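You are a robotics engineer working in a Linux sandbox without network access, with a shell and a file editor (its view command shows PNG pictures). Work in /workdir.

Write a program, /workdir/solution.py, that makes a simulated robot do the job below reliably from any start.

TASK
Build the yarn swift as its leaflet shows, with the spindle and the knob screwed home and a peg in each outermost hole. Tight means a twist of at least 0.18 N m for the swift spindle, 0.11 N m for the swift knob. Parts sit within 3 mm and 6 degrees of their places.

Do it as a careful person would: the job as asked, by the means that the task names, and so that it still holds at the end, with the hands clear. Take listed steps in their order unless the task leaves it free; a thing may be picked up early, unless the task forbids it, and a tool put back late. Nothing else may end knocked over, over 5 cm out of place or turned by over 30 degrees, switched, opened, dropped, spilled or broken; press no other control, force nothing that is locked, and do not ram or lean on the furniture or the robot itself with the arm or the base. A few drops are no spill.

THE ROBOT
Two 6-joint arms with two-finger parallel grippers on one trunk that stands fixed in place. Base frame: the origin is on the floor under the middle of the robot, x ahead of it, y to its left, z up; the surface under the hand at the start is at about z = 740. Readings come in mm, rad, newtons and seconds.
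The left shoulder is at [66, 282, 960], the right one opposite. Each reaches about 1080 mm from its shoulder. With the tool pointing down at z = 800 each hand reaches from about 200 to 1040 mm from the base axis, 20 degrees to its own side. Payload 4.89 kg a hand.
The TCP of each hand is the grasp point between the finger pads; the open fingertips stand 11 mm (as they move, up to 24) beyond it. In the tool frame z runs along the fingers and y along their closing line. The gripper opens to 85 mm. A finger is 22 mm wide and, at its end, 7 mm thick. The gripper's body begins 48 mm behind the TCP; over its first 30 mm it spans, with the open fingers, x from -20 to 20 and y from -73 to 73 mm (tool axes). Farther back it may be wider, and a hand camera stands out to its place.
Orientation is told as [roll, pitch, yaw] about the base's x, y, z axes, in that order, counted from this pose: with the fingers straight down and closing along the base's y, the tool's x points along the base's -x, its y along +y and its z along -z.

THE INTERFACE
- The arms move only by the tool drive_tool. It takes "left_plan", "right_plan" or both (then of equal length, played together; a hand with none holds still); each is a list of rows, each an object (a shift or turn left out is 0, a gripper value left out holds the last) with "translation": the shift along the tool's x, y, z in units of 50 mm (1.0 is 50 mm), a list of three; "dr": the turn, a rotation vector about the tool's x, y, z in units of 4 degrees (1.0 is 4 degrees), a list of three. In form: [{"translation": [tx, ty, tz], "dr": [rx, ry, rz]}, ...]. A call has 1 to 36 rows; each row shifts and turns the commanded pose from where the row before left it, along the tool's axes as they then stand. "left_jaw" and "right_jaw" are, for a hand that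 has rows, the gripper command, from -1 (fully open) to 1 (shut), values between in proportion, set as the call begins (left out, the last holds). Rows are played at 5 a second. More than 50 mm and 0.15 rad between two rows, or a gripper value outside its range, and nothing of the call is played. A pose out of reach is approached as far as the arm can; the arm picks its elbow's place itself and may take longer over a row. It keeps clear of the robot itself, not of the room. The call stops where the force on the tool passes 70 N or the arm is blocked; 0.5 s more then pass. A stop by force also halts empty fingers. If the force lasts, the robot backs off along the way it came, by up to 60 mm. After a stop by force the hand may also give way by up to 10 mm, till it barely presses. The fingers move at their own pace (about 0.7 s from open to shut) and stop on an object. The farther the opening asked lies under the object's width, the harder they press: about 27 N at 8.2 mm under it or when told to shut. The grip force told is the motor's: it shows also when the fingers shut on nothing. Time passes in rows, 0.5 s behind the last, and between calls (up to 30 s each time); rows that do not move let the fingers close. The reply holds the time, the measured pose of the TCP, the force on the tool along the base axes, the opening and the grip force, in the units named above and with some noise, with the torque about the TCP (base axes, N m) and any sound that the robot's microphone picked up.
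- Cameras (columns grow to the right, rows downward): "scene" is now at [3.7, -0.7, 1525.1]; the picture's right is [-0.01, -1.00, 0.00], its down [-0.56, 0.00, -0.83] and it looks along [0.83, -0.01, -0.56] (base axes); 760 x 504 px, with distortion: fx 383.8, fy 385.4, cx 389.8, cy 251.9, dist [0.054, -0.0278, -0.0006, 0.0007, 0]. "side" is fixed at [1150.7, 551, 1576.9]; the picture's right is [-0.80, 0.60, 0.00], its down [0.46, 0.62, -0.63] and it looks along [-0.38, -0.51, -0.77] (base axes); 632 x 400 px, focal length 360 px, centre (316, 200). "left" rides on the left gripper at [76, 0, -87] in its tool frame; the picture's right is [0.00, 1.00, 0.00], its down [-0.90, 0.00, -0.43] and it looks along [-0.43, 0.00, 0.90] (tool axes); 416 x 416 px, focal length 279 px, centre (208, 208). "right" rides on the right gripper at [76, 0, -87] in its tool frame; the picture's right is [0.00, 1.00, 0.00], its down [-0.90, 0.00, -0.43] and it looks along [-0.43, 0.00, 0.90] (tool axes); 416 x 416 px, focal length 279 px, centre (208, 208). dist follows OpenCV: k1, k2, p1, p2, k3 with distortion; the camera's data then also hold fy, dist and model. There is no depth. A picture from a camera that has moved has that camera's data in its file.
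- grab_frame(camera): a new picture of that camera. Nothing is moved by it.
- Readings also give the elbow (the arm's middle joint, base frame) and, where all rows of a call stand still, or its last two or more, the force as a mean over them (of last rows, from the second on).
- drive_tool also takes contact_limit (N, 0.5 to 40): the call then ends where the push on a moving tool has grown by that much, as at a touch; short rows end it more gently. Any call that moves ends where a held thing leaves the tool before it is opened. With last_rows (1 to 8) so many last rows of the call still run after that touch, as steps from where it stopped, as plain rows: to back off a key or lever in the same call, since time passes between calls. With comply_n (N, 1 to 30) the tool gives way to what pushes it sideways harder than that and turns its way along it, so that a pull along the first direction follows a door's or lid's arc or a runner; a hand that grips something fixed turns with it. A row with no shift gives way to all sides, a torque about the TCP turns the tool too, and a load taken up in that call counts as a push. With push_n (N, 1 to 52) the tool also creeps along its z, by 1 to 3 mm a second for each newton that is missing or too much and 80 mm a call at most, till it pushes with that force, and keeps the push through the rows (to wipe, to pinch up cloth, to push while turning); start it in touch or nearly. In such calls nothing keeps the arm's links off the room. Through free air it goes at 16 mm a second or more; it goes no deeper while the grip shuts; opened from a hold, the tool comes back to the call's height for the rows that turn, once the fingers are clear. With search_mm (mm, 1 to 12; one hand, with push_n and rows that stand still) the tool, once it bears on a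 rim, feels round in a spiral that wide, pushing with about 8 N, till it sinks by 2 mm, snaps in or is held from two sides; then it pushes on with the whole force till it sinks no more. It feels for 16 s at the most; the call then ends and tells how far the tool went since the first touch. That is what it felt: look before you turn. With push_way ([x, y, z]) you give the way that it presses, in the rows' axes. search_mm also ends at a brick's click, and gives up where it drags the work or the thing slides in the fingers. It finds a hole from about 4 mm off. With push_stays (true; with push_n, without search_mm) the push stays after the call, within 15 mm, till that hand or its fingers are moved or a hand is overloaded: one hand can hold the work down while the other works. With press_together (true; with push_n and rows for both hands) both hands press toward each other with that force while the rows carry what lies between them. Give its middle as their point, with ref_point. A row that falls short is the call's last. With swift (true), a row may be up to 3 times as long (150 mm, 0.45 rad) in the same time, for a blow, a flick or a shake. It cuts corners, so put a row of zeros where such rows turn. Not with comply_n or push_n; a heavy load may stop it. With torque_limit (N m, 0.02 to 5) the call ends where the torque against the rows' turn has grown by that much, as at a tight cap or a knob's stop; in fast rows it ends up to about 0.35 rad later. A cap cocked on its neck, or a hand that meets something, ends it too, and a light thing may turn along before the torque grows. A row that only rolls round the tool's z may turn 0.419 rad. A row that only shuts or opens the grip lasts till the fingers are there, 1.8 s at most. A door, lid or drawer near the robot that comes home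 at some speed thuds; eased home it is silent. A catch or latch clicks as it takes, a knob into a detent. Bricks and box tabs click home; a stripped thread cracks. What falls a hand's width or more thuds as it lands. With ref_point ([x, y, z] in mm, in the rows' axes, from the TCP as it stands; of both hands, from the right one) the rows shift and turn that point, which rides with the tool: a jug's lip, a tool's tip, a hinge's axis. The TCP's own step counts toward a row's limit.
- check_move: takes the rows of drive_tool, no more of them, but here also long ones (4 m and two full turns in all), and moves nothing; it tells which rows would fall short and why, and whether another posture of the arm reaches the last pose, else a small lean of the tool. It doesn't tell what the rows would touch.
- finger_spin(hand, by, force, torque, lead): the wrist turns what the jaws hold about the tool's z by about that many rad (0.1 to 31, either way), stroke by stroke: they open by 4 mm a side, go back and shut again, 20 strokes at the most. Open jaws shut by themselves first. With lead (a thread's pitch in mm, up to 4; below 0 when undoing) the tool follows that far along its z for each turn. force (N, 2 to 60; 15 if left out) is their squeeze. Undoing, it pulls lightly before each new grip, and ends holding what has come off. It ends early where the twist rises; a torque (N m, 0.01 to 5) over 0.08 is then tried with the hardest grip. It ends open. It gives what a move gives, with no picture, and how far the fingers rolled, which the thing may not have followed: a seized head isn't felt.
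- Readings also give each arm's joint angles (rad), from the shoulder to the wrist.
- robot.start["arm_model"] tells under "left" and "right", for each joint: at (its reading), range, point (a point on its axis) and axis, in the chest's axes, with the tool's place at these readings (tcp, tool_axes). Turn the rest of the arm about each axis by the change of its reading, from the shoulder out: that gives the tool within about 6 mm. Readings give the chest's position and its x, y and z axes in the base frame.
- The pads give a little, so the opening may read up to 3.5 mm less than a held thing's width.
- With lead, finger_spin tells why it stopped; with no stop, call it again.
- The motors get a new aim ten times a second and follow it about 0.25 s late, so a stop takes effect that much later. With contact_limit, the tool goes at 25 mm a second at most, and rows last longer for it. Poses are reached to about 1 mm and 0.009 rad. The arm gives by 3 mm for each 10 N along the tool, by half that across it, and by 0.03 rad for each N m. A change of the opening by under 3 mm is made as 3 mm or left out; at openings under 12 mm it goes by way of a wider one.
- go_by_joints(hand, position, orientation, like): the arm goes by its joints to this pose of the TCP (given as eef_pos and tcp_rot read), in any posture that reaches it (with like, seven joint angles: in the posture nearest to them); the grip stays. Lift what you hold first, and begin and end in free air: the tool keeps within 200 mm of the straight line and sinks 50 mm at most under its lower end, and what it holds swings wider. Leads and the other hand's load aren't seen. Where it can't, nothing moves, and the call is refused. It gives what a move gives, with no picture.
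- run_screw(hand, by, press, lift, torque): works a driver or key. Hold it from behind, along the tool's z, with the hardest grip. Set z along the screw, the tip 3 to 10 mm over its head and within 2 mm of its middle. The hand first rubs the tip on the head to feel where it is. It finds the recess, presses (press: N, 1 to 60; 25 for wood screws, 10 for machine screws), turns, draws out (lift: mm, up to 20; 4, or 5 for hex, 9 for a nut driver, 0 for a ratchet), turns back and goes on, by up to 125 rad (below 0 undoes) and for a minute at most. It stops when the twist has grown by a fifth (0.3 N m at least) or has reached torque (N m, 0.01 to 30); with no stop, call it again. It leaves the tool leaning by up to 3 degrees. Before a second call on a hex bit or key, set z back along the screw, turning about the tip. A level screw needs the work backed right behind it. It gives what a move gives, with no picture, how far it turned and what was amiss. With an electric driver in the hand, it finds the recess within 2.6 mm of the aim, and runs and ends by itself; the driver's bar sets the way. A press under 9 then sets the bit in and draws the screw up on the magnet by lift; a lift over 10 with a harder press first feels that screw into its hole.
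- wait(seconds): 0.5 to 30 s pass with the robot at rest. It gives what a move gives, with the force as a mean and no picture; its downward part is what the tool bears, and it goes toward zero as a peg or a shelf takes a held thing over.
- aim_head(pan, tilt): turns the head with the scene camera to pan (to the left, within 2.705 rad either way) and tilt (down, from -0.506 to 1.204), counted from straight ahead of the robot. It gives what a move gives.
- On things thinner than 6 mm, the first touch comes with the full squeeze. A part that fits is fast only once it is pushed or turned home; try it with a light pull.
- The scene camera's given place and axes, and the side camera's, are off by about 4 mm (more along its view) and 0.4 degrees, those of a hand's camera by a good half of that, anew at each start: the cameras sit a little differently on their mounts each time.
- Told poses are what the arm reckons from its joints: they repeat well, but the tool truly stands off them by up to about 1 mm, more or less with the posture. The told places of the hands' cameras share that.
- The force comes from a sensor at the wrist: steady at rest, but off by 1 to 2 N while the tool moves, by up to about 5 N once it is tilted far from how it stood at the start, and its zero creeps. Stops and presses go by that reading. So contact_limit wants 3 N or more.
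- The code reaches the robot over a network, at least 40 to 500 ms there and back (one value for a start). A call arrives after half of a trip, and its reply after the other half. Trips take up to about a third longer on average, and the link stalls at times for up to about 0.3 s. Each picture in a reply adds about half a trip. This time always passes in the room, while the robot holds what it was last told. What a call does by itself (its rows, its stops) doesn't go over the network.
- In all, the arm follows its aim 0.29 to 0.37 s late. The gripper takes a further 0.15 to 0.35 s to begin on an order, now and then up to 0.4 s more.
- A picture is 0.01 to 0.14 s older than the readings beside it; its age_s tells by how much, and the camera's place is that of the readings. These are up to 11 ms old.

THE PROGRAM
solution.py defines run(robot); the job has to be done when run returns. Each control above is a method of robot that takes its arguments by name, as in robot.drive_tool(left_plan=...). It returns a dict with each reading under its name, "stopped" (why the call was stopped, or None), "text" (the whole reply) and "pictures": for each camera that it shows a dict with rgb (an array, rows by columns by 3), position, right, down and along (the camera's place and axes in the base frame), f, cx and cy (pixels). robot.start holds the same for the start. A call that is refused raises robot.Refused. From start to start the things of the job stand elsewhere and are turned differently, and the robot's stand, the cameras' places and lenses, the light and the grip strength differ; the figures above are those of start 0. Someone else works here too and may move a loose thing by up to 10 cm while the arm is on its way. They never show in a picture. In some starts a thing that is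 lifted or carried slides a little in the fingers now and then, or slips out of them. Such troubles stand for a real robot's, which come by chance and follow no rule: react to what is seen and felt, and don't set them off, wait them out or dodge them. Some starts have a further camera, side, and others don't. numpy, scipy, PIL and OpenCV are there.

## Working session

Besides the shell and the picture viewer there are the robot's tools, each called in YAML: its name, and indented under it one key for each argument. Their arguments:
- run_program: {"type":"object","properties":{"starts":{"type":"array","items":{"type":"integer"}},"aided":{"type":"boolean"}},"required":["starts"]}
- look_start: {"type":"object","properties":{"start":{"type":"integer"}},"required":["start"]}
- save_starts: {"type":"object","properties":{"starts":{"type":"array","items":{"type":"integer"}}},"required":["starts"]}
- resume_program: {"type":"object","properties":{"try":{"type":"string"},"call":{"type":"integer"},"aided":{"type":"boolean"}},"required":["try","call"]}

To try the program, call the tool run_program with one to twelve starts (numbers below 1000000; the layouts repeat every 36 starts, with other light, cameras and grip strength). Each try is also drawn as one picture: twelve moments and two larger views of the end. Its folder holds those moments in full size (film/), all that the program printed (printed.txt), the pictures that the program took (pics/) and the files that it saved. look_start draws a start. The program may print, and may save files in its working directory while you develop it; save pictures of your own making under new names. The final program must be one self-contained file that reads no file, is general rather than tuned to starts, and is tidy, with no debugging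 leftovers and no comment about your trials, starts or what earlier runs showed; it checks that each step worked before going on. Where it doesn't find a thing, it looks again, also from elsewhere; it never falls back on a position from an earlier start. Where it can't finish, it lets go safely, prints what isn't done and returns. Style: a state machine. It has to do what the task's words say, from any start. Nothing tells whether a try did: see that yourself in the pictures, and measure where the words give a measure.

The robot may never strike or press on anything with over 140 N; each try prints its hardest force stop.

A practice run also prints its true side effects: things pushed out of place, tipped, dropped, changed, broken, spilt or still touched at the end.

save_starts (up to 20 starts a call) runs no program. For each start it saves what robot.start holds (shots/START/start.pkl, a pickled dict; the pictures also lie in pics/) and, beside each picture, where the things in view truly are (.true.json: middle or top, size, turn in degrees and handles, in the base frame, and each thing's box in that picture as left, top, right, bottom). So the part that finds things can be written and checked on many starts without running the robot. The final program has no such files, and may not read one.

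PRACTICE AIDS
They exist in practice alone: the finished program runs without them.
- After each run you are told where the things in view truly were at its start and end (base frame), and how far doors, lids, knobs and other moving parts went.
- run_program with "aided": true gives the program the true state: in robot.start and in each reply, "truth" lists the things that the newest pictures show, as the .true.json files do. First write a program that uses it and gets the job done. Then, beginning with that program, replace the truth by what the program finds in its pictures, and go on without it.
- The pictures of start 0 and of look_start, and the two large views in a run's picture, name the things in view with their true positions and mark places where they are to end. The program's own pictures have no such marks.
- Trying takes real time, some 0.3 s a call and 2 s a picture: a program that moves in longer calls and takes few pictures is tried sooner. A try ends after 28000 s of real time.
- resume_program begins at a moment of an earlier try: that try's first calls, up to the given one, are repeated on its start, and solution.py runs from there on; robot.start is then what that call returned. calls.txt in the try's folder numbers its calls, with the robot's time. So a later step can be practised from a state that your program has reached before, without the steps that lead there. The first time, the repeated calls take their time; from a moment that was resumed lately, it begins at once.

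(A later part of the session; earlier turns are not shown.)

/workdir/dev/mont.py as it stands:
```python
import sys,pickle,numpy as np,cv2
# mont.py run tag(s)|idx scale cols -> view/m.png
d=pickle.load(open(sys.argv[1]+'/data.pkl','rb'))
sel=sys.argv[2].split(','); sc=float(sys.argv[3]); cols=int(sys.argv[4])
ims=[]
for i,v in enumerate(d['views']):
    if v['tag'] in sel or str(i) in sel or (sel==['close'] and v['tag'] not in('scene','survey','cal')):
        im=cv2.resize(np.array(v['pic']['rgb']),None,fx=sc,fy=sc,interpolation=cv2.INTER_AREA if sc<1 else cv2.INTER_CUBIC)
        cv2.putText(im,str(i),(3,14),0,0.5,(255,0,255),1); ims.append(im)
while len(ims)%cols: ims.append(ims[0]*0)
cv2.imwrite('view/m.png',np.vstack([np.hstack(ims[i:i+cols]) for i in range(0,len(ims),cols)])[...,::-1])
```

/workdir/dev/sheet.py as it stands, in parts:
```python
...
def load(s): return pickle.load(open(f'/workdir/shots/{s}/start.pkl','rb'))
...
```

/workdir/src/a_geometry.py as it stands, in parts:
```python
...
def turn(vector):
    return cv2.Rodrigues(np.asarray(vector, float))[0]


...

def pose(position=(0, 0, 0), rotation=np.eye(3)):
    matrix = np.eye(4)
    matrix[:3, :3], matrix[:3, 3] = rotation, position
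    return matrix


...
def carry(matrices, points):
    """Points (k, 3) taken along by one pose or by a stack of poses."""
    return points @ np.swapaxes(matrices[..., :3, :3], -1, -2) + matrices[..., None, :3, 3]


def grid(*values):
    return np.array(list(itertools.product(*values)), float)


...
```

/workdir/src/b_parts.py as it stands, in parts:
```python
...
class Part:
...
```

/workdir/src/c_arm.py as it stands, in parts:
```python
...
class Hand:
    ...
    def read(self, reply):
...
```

View /workdir/view/m1.png

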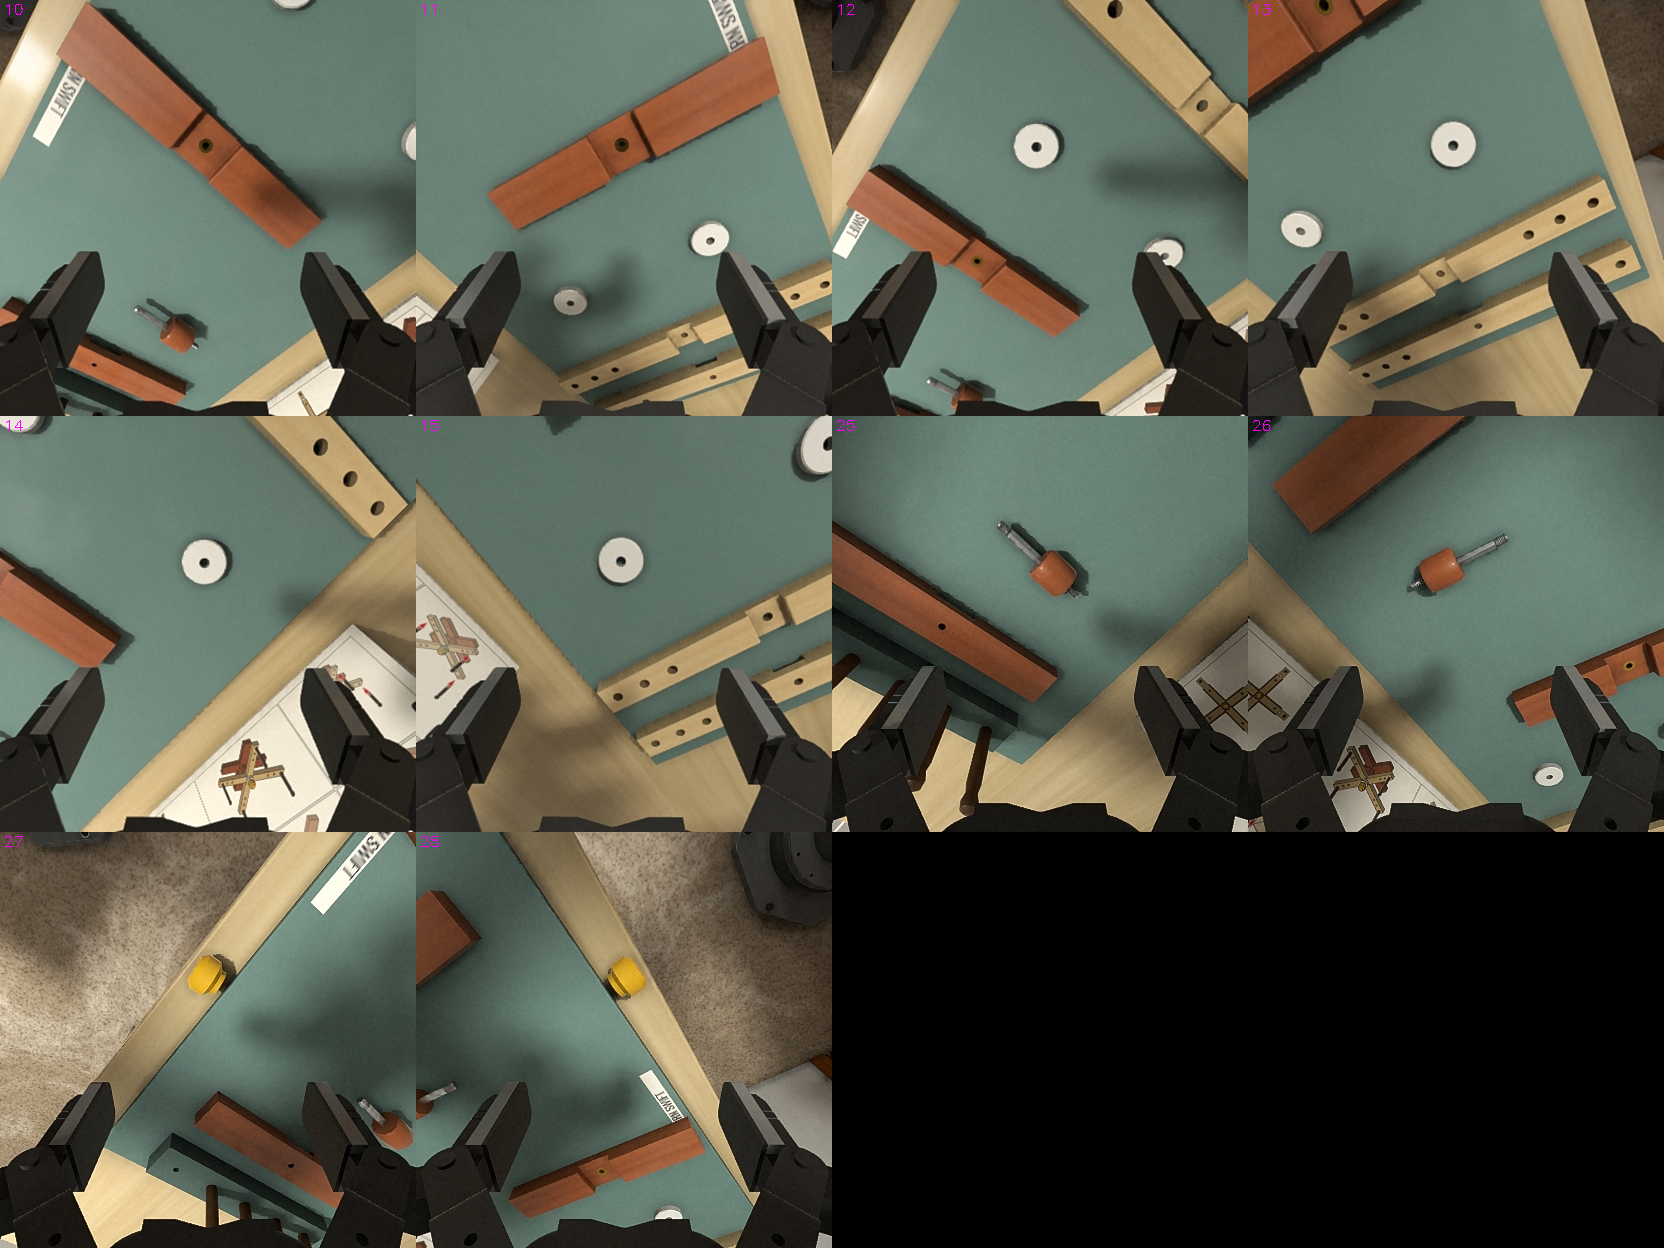

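View /workdir/view/m.png

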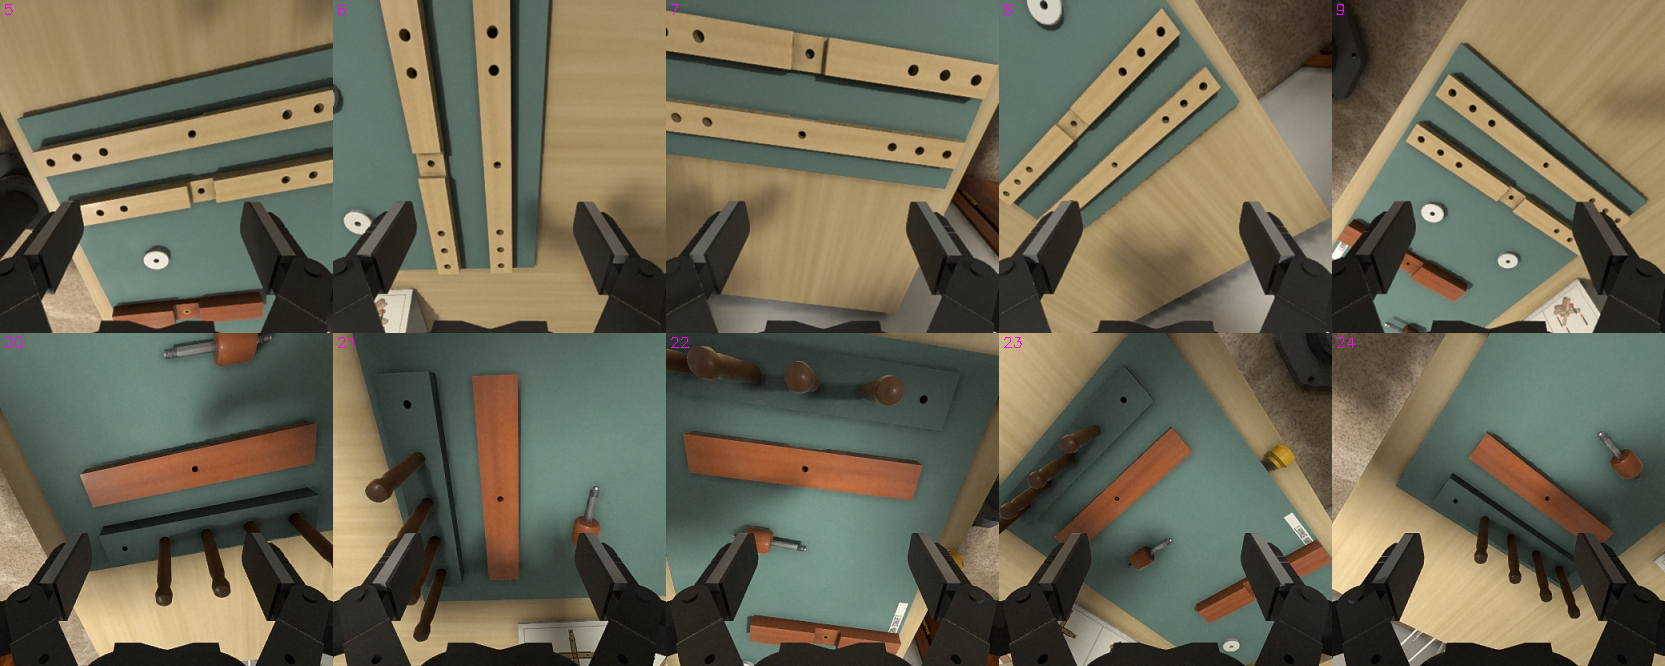

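run_program:
  starts: [5,12,13,17,19,23,27]
  aided: true

```text
start 5: the program ran to its end; ended at 110 s after 61 calls; force stops 0; side effects: none; picture: runs/018_start5/film.png
truly, at the start (base frame, mm): swift foot middle [800.0, 105.0, 758.0], turned -94.0 degrees; cross foot middle [799.0, -224.0, 758.0], turned 0.0 degrees; nylon washer middle [610.0, 32.0, 750.0], turned 150.0 degrees; nylon washer middle [953.0, 141.0, 753.0], turned 14.0 degrees; swift arm middle [795.0, 286.0, 757.0], turned 0.0 degrees; swift arm middle [794.0, 361.0, 757.0], turned 0.0 degrees; yarn peg middle [750.0, -305.0, 806.0], turned -90.0 degrees; yarn peg middle [800.0, -304.0, 806.0], turned -90.0 degrees; yarn peg middle [850.0, -304.0, 806.0], turned -90.0 degrees; yarn peg middle [900.0, -304.0, 806.0], turned -90.0 degrees; swift spindle middle [778.0, -363.0, 755.0], turned 93.0 degrees; swift knob middle [743.0, -86.0, 760.0], turned -33.0 degrees; peg holder middle [800.0, -304.0, 760.0], turned -90.0 degrees; yarn swift project board middle [797.0, 31.0, 744.0], turned -90.0 degrees
truly, at the end (base frame, mm): swift foot middle [800.0, 105.0, 758.0], turned -94.0 degrees; cross foot middle [799.0, -224.0, 758.0], turned 0.0 degrees; nylon washer middle [610.0, 32.0, 750.0], turned 150.0 degrees; nylon washer middle [953.0, 141.0, 753.0], turned 14.0 degrees; swift arm middle [795.0, 286.0, 757.0], turned 0.0 degrees; swift arm middle [794.0, 361.0, 757.0], turned 0.0 degrees; yarn peg middle [750.0, -305.0, 806.0], turned -90.0 degrees; yarn peg middle [800.0, -304.0, 806.0], turned -90.0 degrees; yarn peg middle [850.0, -304.0, 806.0], turned -90.0 degrees; yarn peg middle [900.0, -304.0, 806.0], turned -90.0 degrees; swift spindle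 middle [778.0, -363.0, 755.0], turned 93.0 degrees; swift knob middle [743.0, -86.0, 760.0], turned -33.0 degrees; peg holder middle [800.0, -304.0, 760.0], turned -90.0 degrees

start 12: the program ran to its end; ended at 120 s after 61 calls; force stops 0; side effects: none; picture: runs/018_start12/film.png
truly, at the start (base frame, mm): swift foot middle [849.0, 114.0, 758.0], turned -89.0 degrees; cross foot middle [843.0, -140.0, 758.0], turned 0.0 degrees; nylon washer middle [681.0, 356.0, 753.0], turned 149.0 degrees; nylon washer middle [937.0, 171.0, 753.0], turned -54.0 degrees; swift arm middle [777.0, 123.0, 757.0], turned 93.0 degrees; swift arm middle [835.0, 444.0, 757.0], turned 1.0 degrees; yarn peg middle [794.0, -222.0, 806.0], turned -89.0 degrees; yarn peg middle [844.0, -221.0, 806.0], turned -89.0 degrees; yarn peg middle [894.0, -220.0, 806.0], turned -89.0 degrees; yarn peg middle [944.0, -219.0, 806.0], turned -89.0 degrees; swift spindle middle [743.0, -166.0, 782.0], turned 35.0 degrees; swift knob middle [638.0, -147.0, 755.0], turned 81.0 degrees; peg holder middle [844.0, -221.0, 760.0], turned -89.0 degrees; yarn swift project board middle [839.0, 114.0, 744.0], turned -89.0 degrees
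truly, at the end (base frame, mm): swift foot middle [849.0, 114.0, 758.0], turned -89.0 degrees; cross foot middle [843.0, -140.0, 758.0], turned 0.0 degrees; nylon washer middle [681.0, 356.0, 753.0], turned 149.0 degrees; nylon washer middle [937.0, 171.0, 753.0], turned -54.0 degrees; swift arm middle [777.0, 123.0, 757.0], turned 93.0 degrees; swift arm middle [835.0, 444.0, 757.0], turned 1.0 degrees; yarn peg middle [794.0, -222.0, 806.0], turned -89.0 degrees; yarn peg middle [844.0, -221.0, 806.0], turned -89.0 degrees; yarn peg middle [894.0, -220.0, 806.0], turned -89.0 degrees; yarn peg middle [944.0, -219.0, 806.0], turned -89.0 degrees; swift spindle middle [743.0, -166.0, 782.0], turned 35.0 degrees; swift knob middle [638.0, -147.0, 755.0], turned 81.0 degrees

start 13: the program ran to its end; ended at 117 s after 61 calls; force stops 0; side effects: none; picture: runs/018_start13/film.png
truly, at the start (base frame, mm): swift foot middle [801.0, 169.0, 758.0], turned 153.0 degrees; cross foot middle [786.0, 17.0, 758.0], turned 1.0 degrees; nylon washer middle [765.0, 460.0, 753.0], turned -163.0 degrees; nylon washer middle [954.0, 139.0, 753.0], turned -53.0 degrees; swift arm middle [775.0, 527.0, 757.0], turned 1.0 degrees; swift arm middle [773.0, 602.0, 757.0], turned 1.0 degrees; yarn peg middle [737.0, -64.0, 806.0], turned -89.0 degrees; yarn peg middle [787.0, -63.0, 806.0], turned -89.0 degrees; yarn peg middle [837.0, -62.0, 806.0], turned -89.0 degrees; yarn peg middle [887.0, -61.0, 806.0], turned -89.0 degrees; swift spindle middle [587.0, 198.0, 754.0], turned 123.0 degrees; swift knob middle [736.0, 331.0, 760.0], turned 11.0 degrees; peg holder middle [787.0, -63.0, 760.0], turned -89.0 degrees; yarn swift project board middle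 [780.0, 272.0, 744.0], turned -89.0 degrees
truly, at the end (base frame, mm): swift foot middle [801.0, 169.0, 758.0], turned 153.0 degrees; cross foot middle [786.0, 17.0, 758.0], turned 1.0 degrees; nylon washer middle [765.0, 460.0, 753.0], turned -163.0 degrees; nylon washer middle [954.0, 139.0, 753.0], turned -53.0 degrees; swift arm middle [775.0, 527.0, 757.0], turned 1.0 degrees; swift arm middle [773.0, 602.0, 757.0], turned 1.0 degrees; yarn peg middle [737.0, -64.0, 806.0], turned -89.0 degrees; yarn peg middle [787.0, -63.0, 806.0], turned -89.0 degrees; yarn peg middle [837.0, -62.0, 806.0], turned -89.0 degrees; yarn peg middle [887.0, -61.0, 806.0], turned -89.0 degrees; swift spindle middle [587.0, 198.0, 754.0], turned 123.0 degrees; swift knob middle [736.0, 331.0, 760.0], turned 11.0 degrees; yarn swift project board middle [780.0, 272.0, 744.0], turned -89.0 degrees

start 17: the program ran to its end; ended at 107 s after 61 calls; force stops 0; side effects: none; picture: runs/018_start17/film.png
truly, at the start (base frame, mm): swift foot middle [803.0, 49.0, 758.0], turned 116.0 degrees; cross foot middle [791.0, -258.0, 758.0], turned 0.0 degrees; nylon washer middle [658.0, 127.0, 753.0], turned 178.0 degrees; nylon washer middle [942.0, -58.0, 753.0], turned -102.0 degrees; swift arm middle [802.0, 267.0, 757.0], turned -175.0 degrees; swift arm middle [792.0, 327.0, 757.0], turned 0.0 degrees; yarn peg middle [741.0, -338.0, 806.0], turned -90.0 degrees; yarn peg middle [791.0, -338.0, 806.0], turned -90.0 degrees; yarn peg middle [841.0, -338.0, 806.0], turned -90.0 degrees; yarn peg middle [891.0, -338.0, 806.0], turned -90.0 degrees; swift spindle middle [681.0, -103.0, 764.0], turned 62.0 degrees; swift knob middle [600.0, -39.0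, 752.0], turned -99.0 degrees; peg holder middle [791.0, -338.0, 760.0], turned -90.0 degrees; yarn swift project board middle [792.0, -3.0, 744.0], turned -90.0 degrees
truly, at the end (base frame, mm): swift foot middle [803.0, 49.0, 758.0], turned 116.0 degrees; cross foot middle [791.0, -258.0, 758.0], turned 0.0 degrees; nylon washer middle [658.0, 127.0, 753.0], turned 178.0 degrees; nylon washer middle [942.0, -58.0, 753.0], turned -102.0 degrees; swift arm middle [802.0, 267.0, 757.0], turned -175.0 degrees; swift arm middle [792.0, 327.0, 757.0], turned 0.0 degrees; yarn peg middle [741.0, -338.0, 806.0], turned -90.0 degrees; yarn peg middle [791.0, -338.0, 806.0], turned -90.0 degrees; yarn peg middle [841.0, -338.0, 806.0], turned -90.0 degrees; yarn peg middle [891.0, -338.0, 806.0], turned -90.0 degrees; swift spindle middle [681.0, -103.0, 764.0], turned 62.0 degrees; swift knob middle [600.0, -39.0, 752.0], turned -99.0 degrees; peg holder middle [791.0, -338.0, 760.0], turned -90.0 degrees

start 19: the program ran to its end; ended at 109 s after 61 calls; force stops 0; side effects: none; picture: runs/018_start19/film.png
truly, at the start (base frame, mm): swift foot middle [603.0, -19.0, 757.0], turned -90.0 degrees; cross foot middle [784.0, -132.0, 758.0], turned -1.0 degrees; nylon washer middle [652.0, 223.0, 753.0], turned -155.0 degrees; nylon washer middle [876.0, 181.0, 753.0], turned 121.0 degrees; swift arm middle [795.0, 378.0, 757.0], turned -1.0 degrees; swift arm middle [797.0, 453.0, 757.0], turned -1.0 degrees; yarn peg middle [732.0, -211.0, 806.0], turned -91.0 degrees; yarn peg middle [782.0, -212.0, 806.0], turned -91.0 degrees; yarn peg middle [832.0, -213.0, 806.0], turned -91.0 degrees; yarn peg middle [882.0, -214.0, 806.0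], turned -91.0 degrees; swift spindle middle [776.0, -75.0, 764.0], turned -96.0 degrees; swift knob middle [630.0, 153.0, 760.0], turned 96.0 degrees; peg holder middle [782.0, -212.0, 760.0], turned -91.0 degrees; yarn swift project board middle [790.0, 123.0, 744.0], turned -91.0 degrees
truly, at the end (base frame, mm): swift foot middle [603.0, -19.0, 757.0], turned -90.0 degrees; cross foot middle [784.0, -132.0, 758.0], turned -1.0 degrees; nylon washer middle [652.0, 223.0, 753.0], turned -155.0 degrees; nylon washer middle [876.0, 181.0, 753.0], turned 121.0 degrees; swift arm middle [795.0, 378.0, 757.0], turned -1.0 degrees; swift arm middle [797.0, 453.0, 757.0], turned -1.0 degrees; yarn peg middle [732.0, -211.0, 806.0], turned -91.0 degrees; yarn peg middle [782.0, -212.0, 806.0], turned -91.0 degrees; yarn peg middle [832.0, -213.0, 806.0], turned -91.0 degrees; yarn peg middle [882.0, -214.0, 806.0], turned -91.0 degrees; swift spindle middle [776.0, -75.0, 764.0], turned -96.0 degrees; swift knob middle [630.0, 153.0, 760.0], turned 96.0 degrees; peg holder middle [782.0, -212.0, 760.0], turned -91.0 degrees

start 23: the program ran to its end; ended at 121 s after 61 calls; force stops 0; side effects: none; picture: runs/018_start23/film.png
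truly, at the start (base frame, mm): swift foot middle [787.0, 34.0, 758.0], turned 21.0 degrees; cross foot middle [835.0, -193.0, 758.0], turned -1.0 degrees; nylon washer middle [751.0, 152.0, 753.0], turned 52.0 degrees; nylon washer middle [946.0, -14.0, 753.0], turned -159.0 degrees; swift arm middle [876.0, 341.0, 757.0], turned 177.0 degrees; swift arm middle [840.0, 392.0, 757.0], turned -1.0 degrees; yarn peg middle [784.0, -272.0, 806.0], turned -91.0 degrees; yarn peg middle [834.0, -273.0, 806.0], turned -91.0 degrees; yarn peg middle [884.0, -273.0, 806.0], turned -91.0 degrees; yarn peg middle [934.0, -274.0, 806.0], turned -91.0 degrees; swift spindle middle [816.0, -312.0, 763.0], turned -78.0 degrees; swift knob middle [803.0, -89.0, 760.0], turned 61.0 degrees; peg holder middle [834.0, -273.0, 760.0], turned -91.0 degrees; yarn swift project board middle [837.0, 62.0, 744.0], turned -91.0 degrees
truly, at the end (base frame, mm): swift foot middle [787.0, 34.0, 758.0], turned 21.0 degrees; cross foot middle [835.0, -193.0, 758.0], turned -1.0 degrees; nylon washer middle [751.0, 152.0, 753.0], turned 52.0 degrees; nylon washer middle [946.0, -14.0, 753.0], turned -159.0 degrees; swift arm middle [876.0, 341.0, 757.0], turned 177.0 degrees; swift arm middle [840.0, 392.0, 757.0], turned -1.0 degrees; yarn peg middle [784.0, -272.0, 806.0], turned -91.0 degrees; yarn peg middle [834.0, -273.0, 806.0], turned -91.0 degrees; yarn peg middle [884.0, -273.0, 806.0], turned -91.0 degrees; yarn peg middle [934.0, -274.0, 806.0], turned -91.0 degrees; swift spindle middle [816.0, -312.0, 763.0], turned -78.0 degrees; swift knob middle [803.0, -89.0, 760.0], turned 61.0 degrees

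start 27: the program ran to its end; ended at 109 s after 61 calls; force stops 0; side effects: none; picture: runs/018_start27/film.png
truly, at the start (base frame, mm): swift foot middle [820.0, 170.0, 758.0], turned -5.0 degrees; cross foot middle [835.0, -135.0, 758.0], turned 0.0 degrees; nylon washer middle [785.0, 521.0, 744.0], turned -1.0 degrees; nylon washer middle [900.0, 66.0, 753.0], turned -44.0 degrees; swift arm middle [835.0, 375.0, 757.0], turned 0.0 degrees; swift arm middle [835.0, 450.0, 757.0], turned 0.0 degrees; yarn peg middle [785.0, -215.0, 806.0], turned -90.0 degrees; yarn peg middle [835.0, -215.0, 806.0], turned -90.0 degrees; yarn peg middle [885.0, -215.0, 806.0], turned -90.0 degrees; yarn peg middle [935.0, -215.0, 806.0], turned -90.0 degrees; swift spindle middle [708.0, -269.0, 755.0], turned 115.0 degrees; swift knob middle [706.0, 38.0, 760.0], turned 7.0 degrees; peg holder middle [835.0, -215.0, 760.0], turned -90.0 degrees
truly, at the end (base frame, mm): swift foot middle [820.0, 170.0, 758.0], turned -5.0 degrees; cross foot middle [835.0, -135.0, 758.0], turned 0.0 degrees; nylon washer middle [785.0, 521.0, 744.0], turned -1.0 degrees; nylon washer middle [900.0, 66.0, 753.0], turned -44.0 degrees; swift arm middle [835.0, 375.0, 757.0], turned 0.0 degrees; swift arm middle [835.0, 450.0, 757.0], turned 0.0 degrees; yarn peg middle [785.0, -215.0, 806.0], turned -90.0 degrees; yarn peg middle [835.0, -215.0, 806.0], turned -90.0 degrees; yarn peg middle [885.0, -215.0, 806.0], turned -90.0 degrees; yarn peg middle [935.0, -215.0, 806.0], turned -90.0 degrees; swift spindle middle [708.0, -269.0, 755.0], turned 115.0 degrees; swift knob middle [706.0, 38.0, 760.0], turned 7.0 degrees
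```

```bash
cd /workdir; cat > /tmp/m.py <<'E'
import pickle,numpy as np,cv2
ims=[]
for s,tag in ((5,'swift spindle'),(12,'swift spindle'),(13,'swift spindle'),(23,'swift spindle'),(27,'swift spindle'),(5,'nylon washer'),(19,'swift foot'),(12,'swift knob')):
    d=pickle.load(open(f'runs/018_start{s}/data.pkl','rb'))
    vs=[v for v in d['views'] if v['tag']==tag]
    if tag=='nylon washer': vs=sorted(vs,key=lambda v:v['tool'][0,3])
    for v in vs[:2]: 
        im=np.array(v['pic']['rgb'])[:300].copy(); cv2.putText(im,str(s),(3,14),0,0.5,(255,0,255),1); ims.append(im)
while len(ims)%4: ims.append(ims[0]*0)
cv2.imwrite('view/m.png',np.vstack([np.hstack(ims[i:i+4]) for i in range(0,len(ims),4)])[...,::-1])
E
python /tmp/m.py; python - <<'E'
import pickle
for s in (5,12,13,17,19,23,27):
    d=pickle.load(open(f'/workdir/runs/018_start{s}/data.pkl','rb'))
    print(s,len(d['truth']),[ (t['name'][-6:],t['tilt']) for t in d['truth'] if t['tilt'] not in (0,180)])
E
```

```text
5 15 [('washer', 22), ('pindle', 90)]
12 15 [('pindle', 44), ('t knob', 90)]
13 15 [('pindle', 90)]
17 15 [('pindle', 90), ('t knob', 5)]
19 15 [('t foot', 24), ('pindle', 90)]
23 15 [('pindle', 90)]
27 15 [('pindle', 90)]
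```

View /workdir/view/m.png

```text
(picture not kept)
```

```bash
cd /workdir; cat > dev/data.py <<'E'
import pickle,glob,sys,numpy as np
sys.path.insert(0,'/workdir')
def lib(upto='z'):
    import types
    m=types.ModuleType('S'); src='\n\n\n'.join(open(f).read() for f in sorted(glob.glob('/workdir/src/*.py')) if f.split('/')[-1][0]<=upto)
    open('/tmp/S_lib.py','w').write(src); exec(compile(src,'/tmp/S_lib.py','exec'),m.__dict__); return m
RUNS={int(f.split('start')[1].split('/')[0]):f for f in sorted(glob.glob('/workdir/runs/01[78]_*/data.pkl'))}
def load(s): return pickle.load(open(RUNS[s],'rb'))
def true_parts(S,truth):
    out=[]
    sh={'swift foot':S.SWIFT_FOOT,'cross foot':S.CROSS_FOOT,'nylon washer':S.WASHER,'swift arm':S.ARM,'yarn peg':S.PEG,'swift spindle':S.SPINDLE,'swift knob':S.KNOB,'peg holder':S.HOLDER,'yarn swift project board':S.BOARD}
    for t in truth:
        if t['name'] not in sh: continue
        s=sh[t['name']]; yaw=t['yaw']+(90 if s in(S.HOLDER,S.BOARD) and (s is S.BOARD or t['size'][0]<100) else 0)
        p=S.Part(t['name'],s,S.pose(t['centre'],S.turn(S.UP*yaw*S.DEG)@S.turn(S.AHEAD*t['tilt']*S.DEG))); p.tilt=t['tilt']; out.append(p)
    return out
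E
cat > /tmp/col.py <<'E'
import sys; sys.path.insert(0,'/workdir/dev')
from data import *; import cv2
S=lib('c')
import matplotlib; matplotlib.use('Agg'); import matplotlib.pyplot as plt
fig,ax=plt.subplots(4,4,figsize=(18,15)); ax=ax.ravel(); k=0
cols=dict(red='r',pale='orange',white='k',yellow='y',brown='m',green='g')
for s in RUNS:
    d=load(s); P=true_parts(S,d['truth'])
    for cam in('left','right'):
        sam={c:[] for c in cols}
        for v in d['views']:
            if v['cam']!=cam: continue
            p=v['pic']; R=np.stack([p['right'],p['down'],p['along']],1); im=cv2.GaussianBlur(np.array(p['rgb'],np.float32),(0,0),0.8)
            lab=np.zeros((416,416),np.uint8)
            for i,q in sorted(enumerate(P),key=lambda e:S.carry(e[1].pose,e[1].shape.surface)[:,2].max()):
                for b,c in q.shape.bodies:
                    X=(S.carry(q.pose,b.corners)-p['position'])@R
                    if X[:,2].min()<20:
                        continue
                    uv=X[:,:2]/X[:,2:]*p['f']+208
                    cv2.fillConvexPoly(lab,cv2.convexHull(uv.astype(np.int32)),i+1 if c!='steel' and q.tilt in(0,180) else 200)
            lab[235:]=0
            for i,q in enumerate(P):
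                m=cv2.erode((lab==i+1).astype(np.uint8),np.ones((9,9)))>0
                if m.any(): x=im[m]; sam[q.shape.colour].append(x[np.random.choice(len(x),min(len(x),150))])
        f=lambda x:np.stack([np.log((x[:,0]+4)/(x[:,1]+4)),np.log((x[:,2]+4)/(x[:,1]+4))],1)
        g=np.median(f(np.vstack(sam['green'])),0); line=f'{s} {cam[0]} g={g.round(2)}'
        for c in cols:
            if sam[c]:
                y=f(np.vstack(sam[c]))-g; ax[k].plot(y[:,0],y[:,1],'.',ms=1,color=cols[c]); 
                if c!='green': line+=f' {c}{np.median(y,0).round(2)}'
        print(line); ax[k].set_xlim(-.4,1.4); ax[k].set_ylim(-1.8,.4); ax[k].set_title(f'{s} {cam}'); ax[k].grid(); k+=1
plt.tight_layout(); plt.savefig('/workdir/view/m.png',dpi=80)
E
python /tmp/col.py
```

```text
Traceback (most recent call last):
  File "/tmp/col.py", line 4, in <module>
    import matplotlib; matplotlib.use('Agg'); import matplotlib.pyplot as plt
    ^^^^^^^^^^^^^^^^^
ModuleNotFoundError: No module named 'matplotlib'
```

```bash
cd /workdir; python - <<'E'
s=open('/tmp/col.py').read()
s=s.replace("import matplotlib; matplotlib.use('Agg'); import matplotlib.pyplot as plt\n","")
s=s.replace("fig,ax=plt.subplots(4,4,figsize=(18,15)); ax=ax.ravel(); k=0","ax=[np.full((330,330,3),255,np.uint8) for _ in range(16)]; k=0")
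s=s.replace("cols=dict(red='r',pale='orange',white='k',yellow='y',brown='m',green='g')","cols=dict(red=(0,0,255),pale=(0,160,255),white=(0,0,0),yellow=(0,200,200),brown=(255,0,255),green=(0,160,0))")
s=s.replace("ax[k].plot(y[:,0],y[:,1],'.',ms=1,color=cols[c]); ","u=((y[:,0]+.4)*150).astype(int).clip(0,329); w=((.4-y[:,1])*150).astype(int).clip(0,329); ax[k][w,u]=cols[c]")
s=s.replace("ax[k].set_xlim(-.4,1.4); ax[k].set_ylim(-1.8,.4); ax[k].set_title(f'{s} {cam}'); ax[k].grid(); k+=1","cv2.putText(ax[k],f'{s} {cam}',(200,20),0,.5,(0,0,0)); ax[k][60::75,::4]=128; ax[k][::4,60::75]=128; k+=1")
s=s.replace("plt.tight_layout(); plt.savefig('/workdir/view/m.png',dpi=80)","cv2.imwrite('/workdir/view/m.png',np.vstack([np.hstack(ax[i:i+4]) for i in range(0,16,4)]))")
open('/tmp/col.py','w').write(s)
E
python /tmp/col.py
```

```text
1 l g=[-0.19 -0.1 ] red[ 0.73 -0.36] pale[ 0.35 -0.25] white[0.21 0.02]
1 r g=[-0.19 -0.09] red[ 0.73 -0.37] white[0.21 0.02] brown[ 0.56 -0.37]
12 l g=[-0.11 -0.14] red[ 0.74 -0.36] pale[ 0.34 -0.25] white[0.2  0.03]
12 r g=[-0.13 -0.13] red[ 0.72 -0.36] pale[ 0.33 -0.25] white[0.2  0.02] brown[ 0.53 -0.37]
13 l g=[-0.07 -0.13] red[ 0.69 -0.34] pale[ 0.32 -0.24] white[0.14 0.05] yellow[ 0.4  -1.12]
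13 r g=[-0.1  -0.14] red[ 0.71 -0.37] white[0.18 0.03] yellow[ 0.41 -1.24] brown[ 0.52 -0.33]
17 l g=[-0.15 -0.09] red[ 0.71 -0.35] pale[ 0.34 -0.23] white[0.16 0.04]
17 r g=[-0.16 -0.08] red[ 0.71 -0.35] white[0.19 0.03] brown[ 0.49 -0.26]
19 l g=[-0.25 -0.05] pale[ 0.36 -0.24] white[0.22 0.03] yellow[ 0.45 -1.1 ]
19 r g=[-0.26 -0.05] red[ 0.72 -0.34] white[0.21 0.02] yellow[ 0.43 -1.16] brown[ 0.53 -0.33]
23 l g=[-0.15 -0.1 ] red[ 0.71 -0.35] pale[ 0.33 -0.24] white[0.15 0.06] yellow[ 0.38 -1.04]
23 r g=[-0.13 -0.13] red[ 0.72 -0.38] white[0.19 0.02] yellow[ 0.41 -1.21] brown[ 0.52 -0.33]
27 l g=[-0.11 -0.15] red[ 0.71 -0.38] pale[ 0.31 -0.24] white[0.17 0.04] yellow[ 0.33 -0.85]
27 r g=[-0.11 -0.14] red[ 0.71 -0.38] white[0.14 0.07] yellow[ 0.33 -0.88] brown[ 0.53 -0.37]
5 l g=[-0.11 -0.1 ] red[ 0.73 -0.35] pale[ 0.34 -0.25] white[0.21 0.02] yellow[ 0.44 -1.21]
5 r g=[-0.17 -0.06] red[ 0.74 -0.37] white[0.21 0.02] yellow[ 0.44 -1.22] brown[ 0.56 -0.37]
```

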